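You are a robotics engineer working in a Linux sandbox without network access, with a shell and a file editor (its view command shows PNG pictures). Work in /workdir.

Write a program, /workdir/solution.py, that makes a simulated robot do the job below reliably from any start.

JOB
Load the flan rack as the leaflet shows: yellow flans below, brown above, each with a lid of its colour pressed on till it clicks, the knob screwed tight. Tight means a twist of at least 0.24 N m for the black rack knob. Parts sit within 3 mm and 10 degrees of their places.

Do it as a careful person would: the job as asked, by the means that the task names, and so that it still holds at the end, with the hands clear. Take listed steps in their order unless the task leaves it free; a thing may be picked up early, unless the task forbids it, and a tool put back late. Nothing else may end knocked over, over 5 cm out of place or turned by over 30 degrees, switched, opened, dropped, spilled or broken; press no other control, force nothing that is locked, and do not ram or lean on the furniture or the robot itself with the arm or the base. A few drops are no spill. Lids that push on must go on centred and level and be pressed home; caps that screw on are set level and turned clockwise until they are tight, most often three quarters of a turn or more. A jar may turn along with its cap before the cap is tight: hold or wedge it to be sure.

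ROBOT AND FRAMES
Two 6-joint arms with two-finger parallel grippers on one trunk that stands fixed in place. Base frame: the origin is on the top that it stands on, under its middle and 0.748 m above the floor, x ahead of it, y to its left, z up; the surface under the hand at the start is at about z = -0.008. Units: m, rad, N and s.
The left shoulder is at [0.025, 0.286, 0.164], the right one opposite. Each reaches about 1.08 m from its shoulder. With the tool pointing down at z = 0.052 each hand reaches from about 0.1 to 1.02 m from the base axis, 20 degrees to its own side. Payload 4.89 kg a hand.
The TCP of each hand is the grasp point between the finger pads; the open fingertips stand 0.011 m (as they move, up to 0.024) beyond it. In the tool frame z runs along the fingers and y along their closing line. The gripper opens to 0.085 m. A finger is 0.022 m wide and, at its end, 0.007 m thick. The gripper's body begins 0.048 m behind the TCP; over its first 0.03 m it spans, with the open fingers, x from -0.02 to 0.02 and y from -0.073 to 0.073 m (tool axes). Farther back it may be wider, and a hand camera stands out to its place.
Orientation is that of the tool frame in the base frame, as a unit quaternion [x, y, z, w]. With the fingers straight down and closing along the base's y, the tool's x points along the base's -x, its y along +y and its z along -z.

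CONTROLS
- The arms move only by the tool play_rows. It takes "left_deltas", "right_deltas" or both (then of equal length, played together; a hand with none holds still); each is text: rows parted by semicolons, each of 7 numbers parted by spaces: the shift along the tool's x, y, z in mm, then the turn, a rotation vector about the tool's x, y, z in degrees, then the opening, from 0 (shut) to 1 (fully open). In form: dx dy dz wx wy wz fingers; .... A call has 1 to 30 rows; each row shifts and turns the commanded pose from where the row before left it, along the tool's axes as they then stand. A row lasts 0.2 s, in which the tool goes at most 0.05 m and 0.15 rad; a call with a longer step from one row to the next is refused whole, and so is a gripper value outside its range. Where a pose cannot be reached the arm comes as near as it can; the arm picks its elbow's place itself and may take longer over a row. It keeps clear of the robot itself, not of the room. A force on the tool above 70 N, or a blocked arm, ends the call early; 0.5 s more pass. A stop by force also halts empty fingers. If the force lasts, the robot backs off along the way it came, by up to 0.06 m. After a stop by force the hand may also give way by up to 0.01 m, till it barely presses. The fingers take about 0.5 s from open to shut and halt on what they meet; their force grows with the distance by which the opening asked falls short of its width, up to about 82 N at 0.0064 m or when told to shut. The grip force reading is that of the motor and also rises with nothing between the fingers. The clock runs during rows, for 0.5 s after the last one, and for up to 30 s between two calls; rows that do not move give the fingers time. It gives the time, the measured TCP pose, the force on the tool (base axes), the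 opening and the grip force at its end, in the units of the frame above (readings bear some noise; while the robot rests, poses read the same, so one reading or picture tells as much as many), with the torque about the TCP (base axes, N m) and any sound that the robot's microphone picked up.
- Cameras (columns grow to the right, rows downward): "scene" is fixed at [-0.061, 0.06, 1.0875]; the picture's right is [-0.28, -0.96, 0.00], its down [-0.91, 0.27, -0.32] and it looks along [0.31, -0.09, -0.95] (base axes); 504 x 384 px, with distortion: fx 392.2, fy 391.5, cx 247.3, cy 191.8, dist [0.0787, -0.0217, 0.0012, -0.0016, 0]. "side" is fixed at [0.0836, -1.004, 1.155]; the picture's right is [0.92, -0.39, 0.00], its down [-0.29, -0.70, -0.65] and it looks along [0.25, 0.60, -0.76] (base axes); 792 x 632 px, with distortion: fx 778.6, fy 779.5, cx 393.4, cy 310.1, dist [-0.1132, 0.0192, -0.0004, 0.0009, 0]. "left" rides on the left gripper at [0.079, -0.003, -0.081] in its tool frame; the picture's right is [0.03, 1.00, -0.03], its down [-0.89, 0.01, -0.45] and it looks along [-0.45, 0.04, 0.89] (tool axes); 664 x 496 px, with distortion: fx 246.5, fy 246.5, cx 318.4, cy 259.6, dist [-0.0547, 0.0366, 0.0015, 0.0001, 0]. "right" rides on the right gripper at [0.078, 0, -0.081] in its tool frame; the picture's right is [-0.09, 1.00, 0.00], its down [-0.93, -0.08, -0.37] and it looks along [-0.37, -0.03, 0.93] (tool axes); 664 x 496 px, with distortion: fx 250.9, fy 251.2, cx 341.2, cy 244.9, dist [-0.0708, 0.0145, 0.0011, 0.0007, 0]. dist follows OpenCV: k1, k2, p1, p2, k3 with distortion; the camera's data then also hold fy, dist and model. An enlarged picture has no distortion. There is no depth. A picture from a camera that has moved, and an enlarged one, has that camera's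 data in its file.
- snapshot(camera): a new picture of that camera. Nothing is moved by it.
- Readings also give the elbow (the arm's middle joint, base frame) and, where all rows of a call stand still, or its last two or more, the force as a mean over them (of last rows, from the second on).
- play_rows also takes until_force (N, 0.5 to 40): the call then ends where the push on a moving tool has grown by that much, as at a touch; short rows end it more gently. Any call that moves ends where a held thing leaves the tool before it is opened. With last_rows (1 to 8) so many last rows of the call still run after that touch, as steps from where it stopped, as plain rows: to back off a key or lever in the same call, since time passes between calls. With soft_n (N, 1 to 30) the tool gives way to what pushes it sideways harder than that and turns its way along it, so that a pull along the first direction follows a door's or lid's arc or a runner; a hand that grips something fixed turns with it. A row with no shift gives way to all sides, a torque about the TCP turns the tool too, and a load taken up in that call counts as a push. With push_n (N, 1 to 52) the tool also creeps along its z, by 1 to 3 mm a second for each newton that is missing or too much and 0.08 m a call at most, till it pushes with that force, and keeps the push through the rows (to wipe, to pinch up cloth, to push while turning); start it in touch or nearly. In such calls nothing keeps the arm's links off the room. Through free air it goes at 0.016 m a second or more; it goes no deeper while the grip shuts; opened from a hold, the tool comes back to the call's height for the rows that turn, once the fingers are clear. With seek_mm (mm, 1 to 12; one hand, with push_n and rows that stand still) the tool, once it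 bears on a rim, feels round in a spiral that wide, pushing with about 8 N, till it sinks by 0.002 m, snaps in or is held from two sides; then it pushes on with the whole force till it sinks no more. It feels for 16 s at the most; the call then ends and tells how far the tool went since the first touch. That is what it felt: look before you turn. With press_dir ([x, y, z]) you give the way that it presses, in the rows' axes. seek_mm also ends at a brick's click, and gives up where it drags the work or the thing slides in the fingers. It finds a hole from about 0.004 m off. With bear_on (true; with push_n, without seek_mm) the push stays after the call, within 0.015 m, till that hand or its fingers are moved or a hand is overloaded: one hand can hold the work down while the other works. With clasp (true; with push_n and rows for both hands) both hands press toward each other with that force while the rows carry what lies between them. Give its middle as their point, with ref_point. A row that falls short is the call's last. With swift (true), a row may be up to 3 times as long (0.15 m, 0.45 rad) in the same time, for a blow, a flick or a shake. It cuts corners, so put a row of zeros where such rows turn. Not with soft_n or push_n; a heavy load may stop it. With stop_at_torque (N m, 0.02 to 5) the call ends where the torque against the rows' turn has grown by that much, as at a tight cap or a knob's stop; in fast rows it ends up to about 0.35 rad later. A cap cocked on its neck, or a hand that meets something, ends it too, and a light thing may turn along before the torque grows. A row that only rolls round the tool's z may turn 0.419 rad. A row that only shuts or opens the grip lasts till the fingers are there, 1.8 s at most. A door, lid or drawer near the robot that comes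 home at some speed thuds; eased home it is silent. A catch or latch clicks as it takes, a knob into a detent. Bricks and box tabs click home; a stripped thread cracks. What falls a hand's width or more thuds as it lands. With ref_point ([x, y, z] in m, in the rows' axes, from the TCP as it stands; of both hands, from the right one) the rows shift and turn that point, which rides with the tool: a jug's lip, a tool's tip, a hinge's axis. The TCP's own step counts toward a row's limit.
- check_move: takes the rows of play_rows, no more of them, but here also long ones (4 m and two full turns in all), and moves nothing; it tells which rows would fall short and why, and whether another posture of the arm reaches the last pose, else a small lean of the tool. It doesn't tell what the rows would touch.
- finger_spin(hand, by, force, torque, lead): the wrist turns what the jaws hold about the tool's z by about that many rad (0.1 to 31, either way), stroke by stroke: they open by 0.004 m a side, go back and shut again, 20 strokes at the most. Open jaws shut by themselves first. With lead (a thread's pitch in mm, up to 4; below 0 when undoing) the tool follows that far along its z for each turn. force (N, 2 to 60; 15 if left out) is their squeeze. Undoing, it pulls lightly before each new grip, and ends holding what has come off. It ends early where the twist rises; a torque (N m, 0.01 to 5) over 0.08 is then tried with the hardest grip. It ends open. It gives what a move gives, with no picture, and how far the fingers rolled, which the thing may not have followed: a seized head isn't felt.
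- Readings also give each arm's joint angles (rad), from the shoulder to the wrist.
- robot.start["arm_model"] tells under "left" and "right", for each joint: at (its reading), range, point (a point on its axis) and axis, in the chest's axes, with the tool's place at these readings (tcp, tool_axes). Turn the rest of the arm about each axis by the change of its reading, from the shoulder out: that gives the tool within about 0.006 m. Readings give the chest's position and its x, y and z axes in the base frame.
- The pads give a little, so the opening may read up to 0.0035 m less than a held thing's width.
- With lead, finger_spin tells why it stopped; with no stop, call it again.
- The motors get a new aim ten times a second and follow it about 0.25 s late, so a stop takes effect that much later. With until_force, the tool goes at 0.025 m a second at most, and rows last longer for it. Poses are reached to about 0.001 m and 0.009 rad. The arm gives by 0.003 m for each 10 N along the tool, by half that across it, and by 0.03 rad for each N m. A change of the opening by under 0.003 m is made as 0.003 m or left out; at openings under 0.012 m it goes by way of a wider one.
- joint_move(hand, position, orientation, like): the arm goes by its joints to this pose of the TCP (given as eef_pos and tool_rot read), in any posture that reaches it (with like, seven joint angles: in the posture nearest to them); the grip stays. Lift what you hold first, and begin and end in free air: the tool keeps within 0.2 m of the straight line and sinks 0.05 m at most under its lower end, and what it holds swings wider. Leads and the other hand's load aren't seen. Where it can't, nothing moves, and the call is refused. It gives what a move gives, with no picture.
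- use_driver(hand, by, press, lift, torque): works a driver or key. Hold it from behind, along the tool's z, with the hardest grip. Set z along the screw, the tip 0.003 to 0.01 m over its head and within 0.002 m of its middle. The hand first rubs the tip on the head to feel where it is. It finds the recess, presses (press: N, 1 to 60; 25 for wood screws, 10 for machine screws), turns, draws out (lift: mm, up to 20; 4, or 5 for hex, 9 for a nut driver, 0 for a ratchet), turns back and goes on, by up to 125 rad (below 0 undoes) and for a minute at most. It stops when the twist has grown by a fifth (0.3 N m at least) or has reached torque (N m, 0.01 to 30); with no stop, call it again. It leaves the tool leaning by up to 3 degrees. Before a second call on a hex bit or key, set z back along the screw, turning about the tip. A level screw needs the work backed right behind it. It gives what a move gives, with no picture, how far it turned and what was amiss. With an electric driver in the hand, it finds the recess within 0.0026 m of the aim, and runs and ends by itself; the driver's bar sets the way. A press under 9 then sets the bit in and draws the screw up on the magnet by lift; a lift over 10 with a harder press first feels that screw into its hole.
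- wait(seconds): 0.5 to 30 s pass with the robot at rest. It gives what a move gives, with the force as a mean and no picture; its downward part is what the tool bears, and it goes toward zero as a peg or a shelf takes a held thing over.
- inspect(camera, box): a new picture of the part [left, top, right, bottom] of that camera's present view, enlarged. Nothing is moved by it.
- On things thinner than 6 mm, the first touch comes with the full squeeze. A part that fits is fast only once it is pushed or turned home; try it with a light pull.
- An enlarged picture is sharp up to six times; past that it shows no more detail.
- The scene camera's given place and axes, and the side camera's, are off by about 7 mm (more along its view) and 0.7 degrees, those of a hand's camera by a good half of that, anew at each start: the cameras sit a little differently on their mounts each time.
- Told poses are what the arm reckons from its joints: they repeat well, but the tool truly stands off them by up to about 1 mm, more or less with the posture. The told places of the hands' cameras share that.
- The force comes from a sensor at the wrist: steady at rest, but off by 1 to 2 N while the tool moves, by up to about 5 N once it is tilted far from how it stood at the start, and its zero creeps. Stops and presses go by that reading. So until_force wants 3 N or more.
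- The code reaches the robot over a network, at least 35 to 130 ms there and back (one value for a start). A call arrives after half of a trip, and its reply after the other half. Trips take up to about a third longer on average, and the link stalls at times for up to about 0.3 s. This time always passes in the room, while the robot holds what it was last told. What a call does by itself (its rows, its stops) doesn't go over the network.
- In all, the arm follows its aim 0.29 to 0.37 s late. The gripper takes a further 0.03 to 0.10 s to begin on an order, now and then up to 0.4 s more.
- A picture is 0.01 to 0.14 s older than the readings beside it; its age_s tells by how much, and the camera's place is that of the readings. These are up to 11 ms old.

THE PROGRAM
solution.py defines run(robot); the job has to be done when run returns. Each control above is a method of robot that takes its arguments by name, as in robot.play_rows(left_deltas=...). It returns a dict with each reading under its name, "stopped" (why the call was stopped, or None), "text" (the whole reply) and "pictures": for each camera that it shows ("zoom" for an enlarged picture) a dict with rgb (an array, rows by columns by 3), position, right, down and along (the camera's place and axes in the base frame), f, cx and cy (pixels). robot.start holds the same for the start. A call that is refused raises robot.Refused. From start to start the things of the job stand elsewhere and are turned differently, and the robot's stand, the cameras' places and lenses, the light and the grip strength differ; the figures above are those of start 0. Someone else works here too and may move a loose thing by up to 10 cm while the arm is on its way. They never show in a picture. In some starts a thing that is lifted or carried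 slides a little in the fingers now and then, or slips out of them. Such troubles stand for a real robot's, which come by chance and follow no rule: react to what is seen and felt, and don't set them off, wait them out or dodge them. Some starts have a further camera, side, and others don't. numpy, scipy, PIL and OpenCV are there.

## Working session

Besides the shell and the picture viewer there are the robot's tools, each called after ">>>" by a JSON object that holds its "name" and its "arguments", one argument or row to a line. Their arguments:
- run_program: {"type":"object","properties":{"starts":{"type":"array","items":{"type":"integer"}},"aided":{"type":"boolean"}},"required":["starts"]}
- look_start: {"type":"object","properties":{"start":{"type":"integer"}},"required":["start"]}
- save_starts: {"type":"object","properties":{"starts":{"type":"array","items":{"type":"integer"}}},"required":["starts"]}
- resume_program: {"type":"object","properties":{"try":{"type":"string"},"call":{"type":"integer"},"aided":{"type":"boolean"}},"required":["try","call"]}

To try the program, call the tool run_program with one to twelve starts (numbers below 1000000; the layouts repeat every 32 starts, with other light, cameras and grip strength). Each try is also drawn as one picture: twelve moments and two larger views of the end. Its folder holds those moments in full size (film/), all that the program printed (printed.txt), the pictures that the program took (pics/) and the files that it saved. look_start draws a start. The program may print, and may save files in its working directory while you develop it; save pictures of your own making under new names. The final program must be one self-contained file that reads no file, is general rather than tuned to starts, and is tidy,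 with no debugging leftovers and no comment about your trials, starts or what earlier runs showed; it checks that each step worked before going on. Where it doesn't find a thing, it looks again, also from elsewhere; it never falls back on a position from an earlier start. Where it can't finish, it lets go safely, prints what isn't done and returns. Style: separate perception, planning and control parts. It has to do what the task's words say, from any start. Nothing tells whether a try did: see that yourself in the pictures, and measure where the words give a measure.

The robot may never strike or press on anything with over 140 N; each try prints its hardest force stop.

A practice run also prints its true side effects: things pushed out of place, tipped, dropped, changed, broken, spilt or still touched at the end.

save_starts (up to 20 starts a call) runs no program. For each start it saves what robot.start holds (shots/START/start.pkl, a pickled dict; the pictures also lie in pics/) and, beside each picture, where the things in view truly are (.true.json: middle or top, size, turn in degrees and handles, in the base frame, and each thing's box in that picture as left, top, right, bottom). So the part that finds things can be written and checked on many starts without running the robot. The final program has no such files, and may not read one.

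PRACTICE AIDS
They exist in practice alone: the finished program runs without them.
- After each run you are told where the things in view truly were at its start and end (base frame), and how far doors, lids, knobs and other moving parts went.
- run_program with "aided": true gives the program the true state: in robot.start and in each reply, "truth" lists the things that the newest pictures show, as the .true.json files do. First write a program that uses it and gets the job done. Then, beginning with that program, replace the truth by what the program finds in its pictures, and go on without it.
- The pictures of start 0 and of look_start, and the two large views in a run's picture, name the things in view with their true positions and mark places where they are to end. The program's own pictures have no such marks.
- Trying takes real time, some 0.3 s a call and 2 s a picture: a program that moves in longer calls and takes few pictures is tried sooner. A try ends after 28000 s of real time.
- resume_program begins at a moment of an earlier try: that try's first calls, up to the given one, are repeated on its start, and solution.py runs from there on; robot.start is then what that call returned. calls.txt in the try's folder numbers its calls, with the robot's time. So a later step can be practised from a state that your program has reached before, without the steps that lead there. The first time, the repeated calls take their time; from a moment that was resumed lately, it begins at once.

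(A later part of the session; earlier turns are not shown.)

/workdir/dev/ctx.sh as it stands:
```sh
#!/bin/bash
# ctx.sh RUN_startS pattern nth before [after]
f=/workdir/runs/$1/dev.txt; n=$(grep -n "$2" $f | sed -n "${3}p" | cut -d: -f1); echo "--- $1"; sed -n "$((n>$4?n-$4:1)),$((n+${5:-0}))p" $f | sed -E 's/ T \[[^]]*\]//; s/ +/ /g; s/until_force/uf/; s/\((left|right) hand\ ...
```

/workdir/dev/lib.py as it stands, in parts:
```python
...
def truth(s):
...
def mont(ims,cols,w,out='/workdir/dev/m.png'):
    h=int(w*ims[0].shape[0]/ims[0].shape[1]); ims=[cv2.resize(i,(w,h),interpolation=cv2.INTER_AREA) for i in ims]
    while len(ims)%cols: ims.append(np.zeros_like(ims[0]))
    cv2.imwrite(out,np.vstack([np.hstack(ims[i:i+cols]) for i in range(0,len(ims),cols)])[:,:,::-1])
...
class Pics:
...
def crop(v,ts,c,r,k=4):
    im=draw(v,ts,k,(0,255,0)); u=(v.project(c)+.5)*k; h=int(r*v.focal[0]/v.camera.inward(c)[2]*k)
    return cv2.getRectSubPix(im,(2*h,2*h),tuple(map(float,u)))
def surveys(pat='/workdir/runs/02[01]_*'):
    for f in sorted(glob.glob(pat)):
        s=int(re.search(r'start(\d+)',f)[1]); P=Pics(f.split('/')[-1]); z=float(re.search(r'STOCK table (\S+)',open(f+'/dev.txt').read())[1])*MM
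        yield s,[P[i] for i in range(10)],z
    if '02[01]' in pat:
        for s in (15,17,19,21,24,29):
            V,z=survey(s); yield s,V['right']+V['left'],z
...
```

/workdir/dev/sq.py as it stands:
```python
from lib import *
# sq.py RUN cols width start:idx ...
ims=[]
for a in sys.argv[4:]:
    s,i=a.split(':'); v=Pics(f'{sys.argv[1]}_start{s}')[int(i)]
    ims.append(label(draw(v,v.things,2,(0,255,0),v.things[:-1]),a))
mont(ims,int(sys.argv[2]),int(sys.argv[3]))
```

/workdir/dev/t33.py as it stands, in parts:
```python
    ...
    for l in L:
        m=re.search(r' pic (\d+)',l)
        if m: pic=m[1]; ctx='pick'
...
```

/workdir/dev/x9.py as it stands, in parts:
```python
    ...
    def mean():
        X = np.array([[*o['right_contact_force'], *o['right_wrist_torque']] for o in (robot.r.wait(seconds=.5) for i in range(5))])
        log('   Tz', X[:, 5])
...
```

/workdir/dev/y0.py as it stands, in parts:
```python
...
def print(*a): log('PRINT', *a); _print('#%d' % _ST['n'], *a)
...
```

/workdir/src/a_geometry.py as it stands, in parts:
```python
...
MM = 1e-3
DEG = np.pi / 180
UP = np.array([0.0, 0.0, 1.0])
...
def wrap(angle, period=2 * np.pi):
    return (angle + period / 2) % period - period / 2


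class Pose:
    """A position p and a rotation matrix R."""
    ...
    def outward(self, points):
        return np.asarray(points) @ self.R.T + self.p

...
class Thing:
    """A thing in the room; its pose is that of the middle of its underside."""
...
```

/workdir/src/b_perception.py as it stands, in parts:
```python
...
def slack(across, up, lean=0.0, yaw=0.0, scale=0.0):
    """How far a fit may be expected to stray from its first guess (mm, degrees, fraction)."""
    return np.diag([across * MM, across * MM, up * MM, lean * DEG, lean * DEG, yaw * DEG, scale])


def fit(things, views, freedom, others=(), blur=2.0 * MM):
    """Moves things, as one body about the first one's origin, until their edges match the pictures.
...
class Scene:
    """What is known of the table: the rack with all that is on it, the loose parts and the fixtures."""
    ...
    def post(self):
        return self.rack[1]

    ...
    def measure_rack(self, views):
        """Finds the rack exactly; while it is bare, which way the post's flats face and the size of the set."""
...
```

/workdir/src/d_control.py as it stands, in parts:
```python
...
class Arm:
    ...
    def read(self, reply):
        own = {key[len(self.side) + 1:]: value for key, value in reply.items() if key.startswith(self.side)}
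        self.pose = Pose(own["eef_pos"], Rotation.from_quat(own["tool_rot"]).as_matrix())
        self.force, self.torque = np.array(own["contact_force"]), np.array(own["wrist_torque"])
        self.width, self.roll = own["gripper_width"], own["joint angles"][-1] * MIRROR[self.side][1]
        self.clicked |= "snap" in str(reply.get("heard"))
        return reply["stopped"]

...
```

View /workdir/dev/m.png

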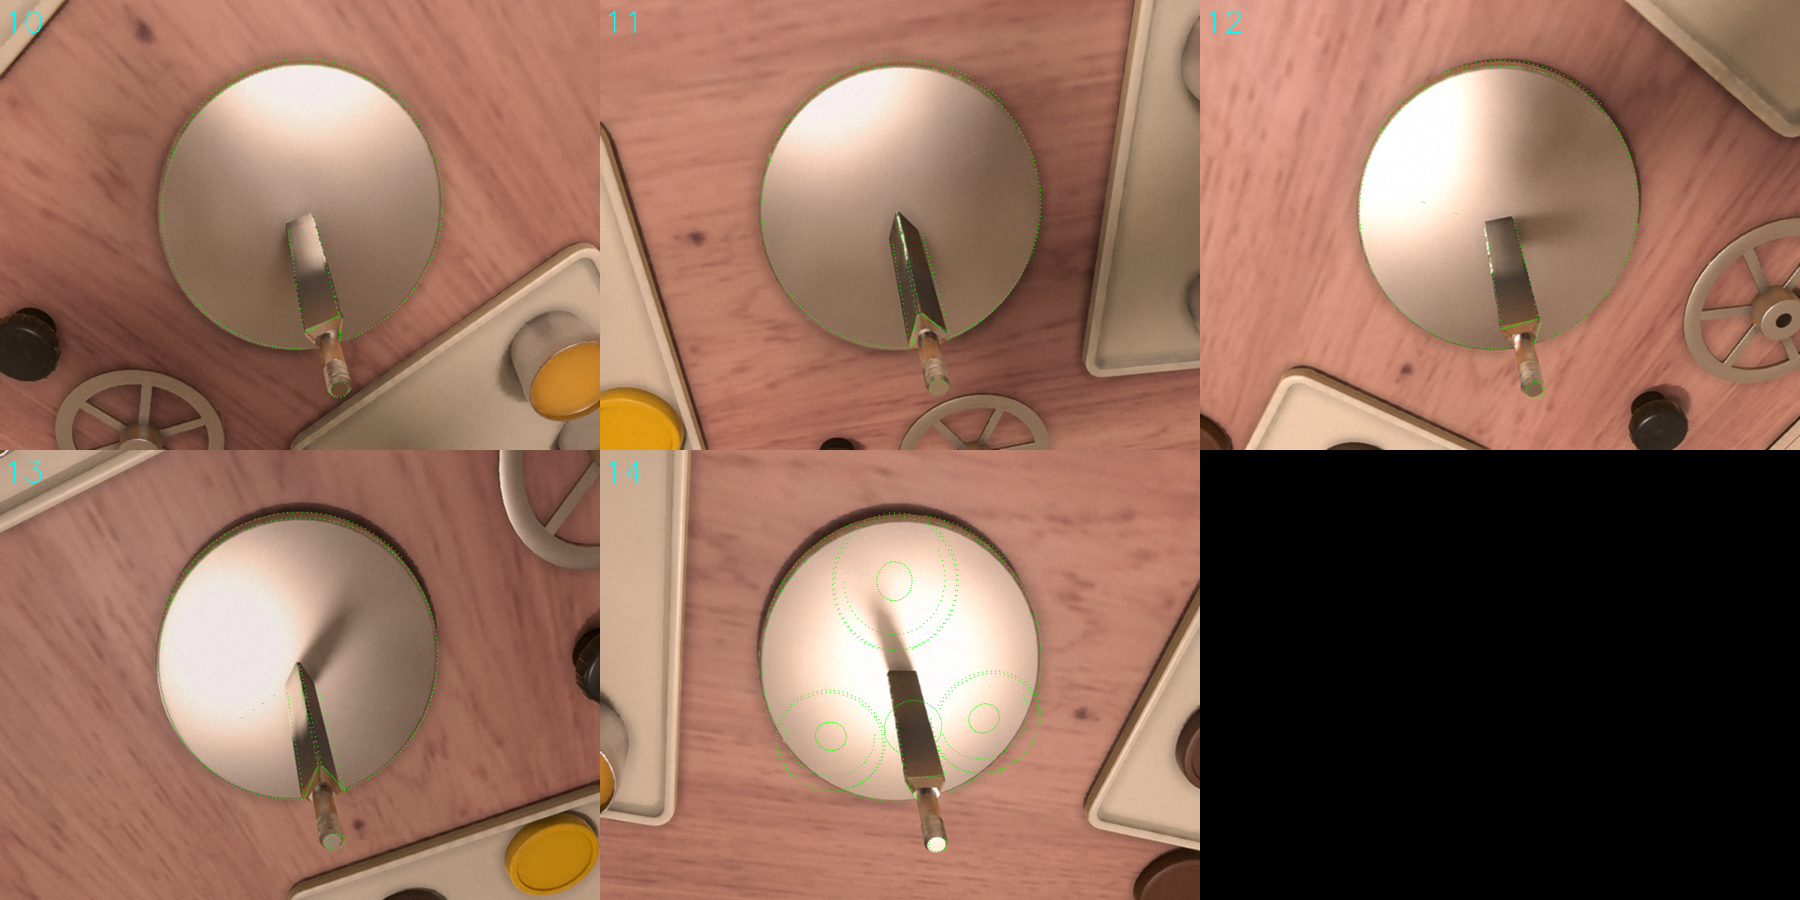

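```bash
cd /workdir/dev && export OMP_NUM_THREADS=1 OPENBLAS_NUM_THREADS=1 && for s in 25 7; do W=160 ./ctx.sh 028_start$s "held yellow flan" 1 2 11; done; cat > t42.py <<'E'
from lib import *
exec(open('exp.py').read())
E=[]
for f in sorted(glob.glob('../runs/02[1238]_*/dev.txt')):
    s=int(re.search(r'start(\d+)',f)[1]); txt=open(f).read(); P=Pics(f.split('/')[2])
    n=int(re.findall(r' pic (\d+)',txt[:txt.index('POST')])[-1]); V=[P[i] for i in range(10,n+1)]
    tf=[t for t in truth(s) if t.kind=='foot'][0]
    sc=Scene(); sc.table=float(re.search(r'STOCK table (\S+)',txt)[1])*MM
    foot,=fit([Thing('foot',Pose([*tf.pose.p[:2],sc.table]))],[P[i] for i in range(10)],slack(4,0,scale=.03),blur=3*MM); sc.rack=[foot,replace(foot,kind='post')]
    sc.measure_rack(V); e=wrap(sc.foot.pose.yaw-tf.pose.yaw-90*DEG,120*DEG)/DEG; E.append((e,sc.scale-tf.scale))
    print('%d:%.1f %.2f %.0f/%.0f;'%(s,e,sc.foot.score,1000*(foot.scale-tf.scale),1000*(sc.scale-tf.scale)),end=' ')
print(); print(np.mean(E,0)*[1,1000],np.std(E,0)*[1,1000])
E
echo > exp.py; timeout 560 python t42.py
```

```text
--- 028_start25
#79 t169 left=29 (277.6 -103.3 132.4 y-90.2 t28.0) F [-1.1 -0.9 0.4] w50.0 g17 
#80 pic 23 left f440
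 held yellow flan moved [ 0.26 0.41 -0.75] turn [1.42 2.3 0.75] score 0.76
 rack (287.1 -26.9 -6.2 y14.7 l0.0) 0.61
 place (275.2 -73.9 60.8 y-90.1 t25.7) op 64 cl 20.0 seat (275.4 -69.6 9.2 y0.0 l0.0) held [-18.5 -1.28 48.39]
#81 t173 left=4 uf=8 (275.9 -73.5 73.9 y-90.0 t25.6) F [-0.8 -0.6 1.3] w50.0 g17 
#82 t175 left=11 uf=4 soft_n=1 (275.3 -73.5 65.7 y-90.1 t25.8) F [-0.4 -1.3 0.7] w50.0 g16 STOP<row 8 : touch ~> 
 lowered to 4.9
#83 t192 left=5 push_n=8 seek_mm=4 press_dir=[-0.43 -0.03 0.9 ] (270.7 -73.0 62.8 y-89.5 t25.7) F [-0.7 0.6 8.4] w50.0 g17 the left tool went since the first to
#84 t194 left=6 uf=4 soft_n=1 (271.2 -73.0 62.3 y-89.5 t25.9) F [-0.6 -0.3 2.1] w50.0 g16 STOP<row 3 : touch ~> 
 lowered to 1.5
#85 t195 left=1 (271.1 -73.0 62.2 y-89.4 t25.9) F [-1.5 -1.5 0.6] w64.0 g0 
#86 t196 left=4 (271.1 -72.6 112.5 y-89.4 t25.9) F [-1. -1.5 0.4] w64.0 g0 
#87 pic 24 left f574
--- 028_start7
#81 t168 left=18 (380.7 6.8 133.1 y10.0 t28.0) F [0. 0.7 0.2] w50.7 g21 
#82 pic 23 left f427
 held yellow flan moved [-0.53 0.05 -0.09] turn [0.45 1.84 0.25] score 0.67
 rack (306.5 -18.2 -6.8 y25.2 l0.0) 0.64
 place (351.6 1.0 62.6 y9.9 t26.3) op 65 cl 20.0 seat (347.3 0.8 8.9 y0.0 l0.0) held [-19.96 -0.01 49.99]
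#83 t172 left=4 uf=8 (351.4 1.6 76.4 y9.9 t26.4) F [ 0.7 -0.2 0.4] w50.7 g22 
#84 t174 left=11 uf=4 soft_n=1 (351.4 1.3 67.7 y9.9 t26.4) F [ 0.9 0.5 -0.1] w50.7 g22 STOP<row 7 : touch ~> 
 lowered to 5.1
#85 t192 left=5 push_n=8 seek_mm=4 press_dir=[-0.44 -0.01 0.9 ] (350.4 0.8 63.1 y10.9 t26.3) F [-0.7 1.6 10. ] w50.7 g22 the left tool went since the first touc
#86 t193 left=7 uf=4 soft_n=1 (351.2 0.7 63.0 y9.9 t26.3) F [0.5 0.6 2.5] w50.7 g22 STOP<row 3 : touch ~> 
 lowered to 0.4
#87 t194 left=1 (351.2 0.7 63.0 y9.9 t26.3) F [0.6 0.6 1.7] w65.3 g0 
#88 t195 left=3 (351.2 1.0 112.8 y9.9 t26.3) F [0.5 0.4 0.8] w65.3 g0 
#89 pic 24 left f543
1:-0.3 0.58 0/2; 10:0.7 0.58 -8/-2; 11:0.1 0.61 -4/-3; 12:2.1 0.63 16/3; 13:1.3 0.62 -8/-4; 2:-2.2 0.56 -5/1; 3:0.0 0.62 -0/1; 4:-1.4 0.60 1/-3; 5:-0.7 0.61 -5/3; 7:3.0 0.47 -3/6; 8:-0.4 0.63 -8/-5; 9:1.0 0.59 0/2; 10:0.9 0.59 -9/-2; 11:0.4 0.62 -2/-3; 13:1.3 0.61 -8/-4; 14:-0.7 0.62 -9/-5; 17:1.7 0.65 -5/-5; 21:-1.0 0.65 -9/-3; 3:0.1 0.63 -1/0; 4:0.6 0.60 4/0; 5:-0.7 0.61 -5/2; 7:2.6 0.48 -4/6; 8:1.0 0.62 -7/-5; 9:0.6 0.59 1/2; 17:1.7 0.64 -6/-4; 4:-0.9 0.60 1/-2; 7:5.1 0.44 -4/0; 9:0.8 0.59 0/2; 16:0.2 0.63 1/3; 18:0.7 0.61 -8/-4; 20:-0.1 0.57 -5/-2; 22:-0.6 0.62 -2/-1; 23:-1.6 0.67 -8/-4; 25:0.8 0.63 -6/-3; 26:-0.1 0.57 -7/-2; 27:-1.4 0.61 -8/-2; 28:-1.0 0.64 -7/-4; 30:-0.8 0.62 -10/-2; 31:-0.6 0.64 -6/-3; 7:6.3 0.45 -3/-0; 
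[ 0.47 -1.08] [1.66 2.97]
```

```bash
cd /workdir/dev && export OMP_NUM_THREADS=1 OPENBLAS_NUM_THREADS=1 && for s in 25 7; do grep -m1 seek_mm ../runs/028_start$s/dev.txt | sed 's/.* g[0-9]* //'; W=160 ./ctx.sh 028_start$s "pic 24 " 1 0 2; done; cat > t43.py <<'E'
from lib import *
out={}
for f in sorted(glob.glob(f'../runs/{sys.argv[1]}_*/dev.txt')):
    s=int(re.search(r'start(\d+)',f)[1]); txt=open(f).read()
    for blk in txt.split('== PICK ')[1:]:
        m=re.search(r'held (.*) moved \[(.*?)\] turn \[(.*?)\].*\n(?:.*\n){1,2}    place \(.* t(\S+)\) op.*\n.*\n.*\n    lowered to (\S+)',blk)
        if m: out.setdefault(m[1],[]).append((float(m[5]),float(m[4]),float(m[3].split()[1]),s))
for k,v in out.items():
    v.sort(); print(k,len(v),np.percentile([o[0] for o in v],[0,10,50,90]),'; '.join('%.1f t%.0f r%.1f s%d'%o for o in v if o[0]>1.5))
E
python t43.py '02[38]'; python sq.py 028 4 480 25:23 25:24 7:23 7:24
```

```text
 the left tool went since the first touch: [-0.0048, 0.0007, 0.0002]
--- 028_start25
#87 pic 24 left f574
 rack (288.0 -25.8 -6.2 y9.2 l0.0) 0.62
 locate yellow flan (272.6 -66.7 10.7 y0.6 l0.0) moved [1.35 1.76 0. ] dyaw 0.0 score 0.58 sc 0.994
 the left tool went since the first touch: [-0.0006, -0.0001, -0.0004]
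--- 028_start7
#89 pic 24 left f543
 rack (304.7 -13.2 -6.8 y18.0 l0.0) 0.58
 locate yellow flan (347.2 0.5 9.3 y-0.0 l0.0) moved [0.22 0.55 0. ] dyaw 0.0 score 0.60 sc 1.009
tier 32 [-0.4  -0.29 -0.    0.3 ] 2.7 t48 r0.2 s31
yellow flan 48 [-1.1 -0.6 -0.   0.9] 4.9 t26 r2.3 s25; 5.1 t26 r1.8 s7; 5.2 t25 r2.6 s17
yellow lid 48 [0.   0.57 1.   1.5 ] 1.6 t0 r0.1 s27; 1.6 t28 r-0.2 s4; 1.8 t0 r-0.2 s27; 5.0 t15 r-0.1 s22
brown flan 48 [-1.7  -0.93 -0.15  0.6 ] 5.4 t0 r-0.5 s7
brown lid 48 [-1.2  -0.1   0.6   1.53] 1.6 t0 r-0.1 s27; 1.8 t0 r-0.4 s27; 1.8 t0 r-0.5 s22; 3.7 t1 r-1.1 s7; 4.4 t1 r-0.5 s7
guard 19 [-1.1  -0.34  0.1  26.72] 26.7 t0 r-0.0 s16; 26.8 t0 r0.1 s22; 28.3 t0 r0.0 s7
knob 15 [-2.9  -2.28 -0.6   1.5 ] 1.7 t0 r0.0 s18; 2.5 t0 r0.0 s4
```

View /workdir/dev/m.png

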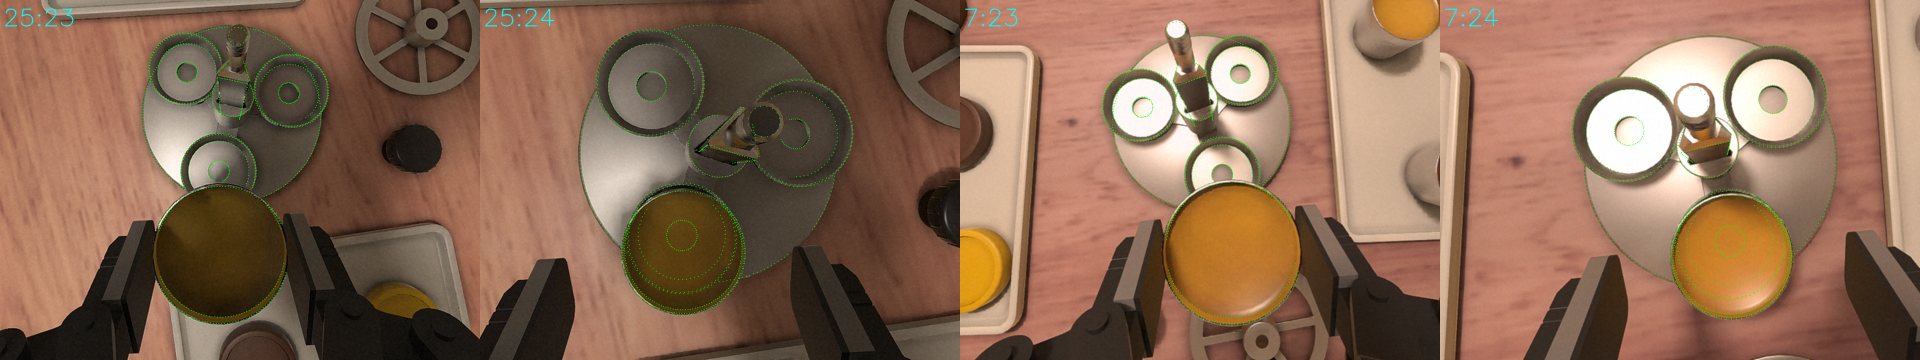

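```bash
cd /workdir/dev && export OMP_NUM_THREADS=1 OPENBLAS_NUM_THREADS=1 && cat > t44.py <<'E'
from lib import *
ims=[]
for run,idx in(('028_start7',(10,11,12,13)),('021_start12',(10,11,12,13))):
    P=Pics(run)
    for i in idx:
        v=P[i]; post=[t for t in v.things if t.kind=='post'][0]
        ims.append(crop(v,[post],post.pose.outward(UP*.115),.02,6))
mont(ims,4,450)
E
python t44.py
```

```text
(no output)
```

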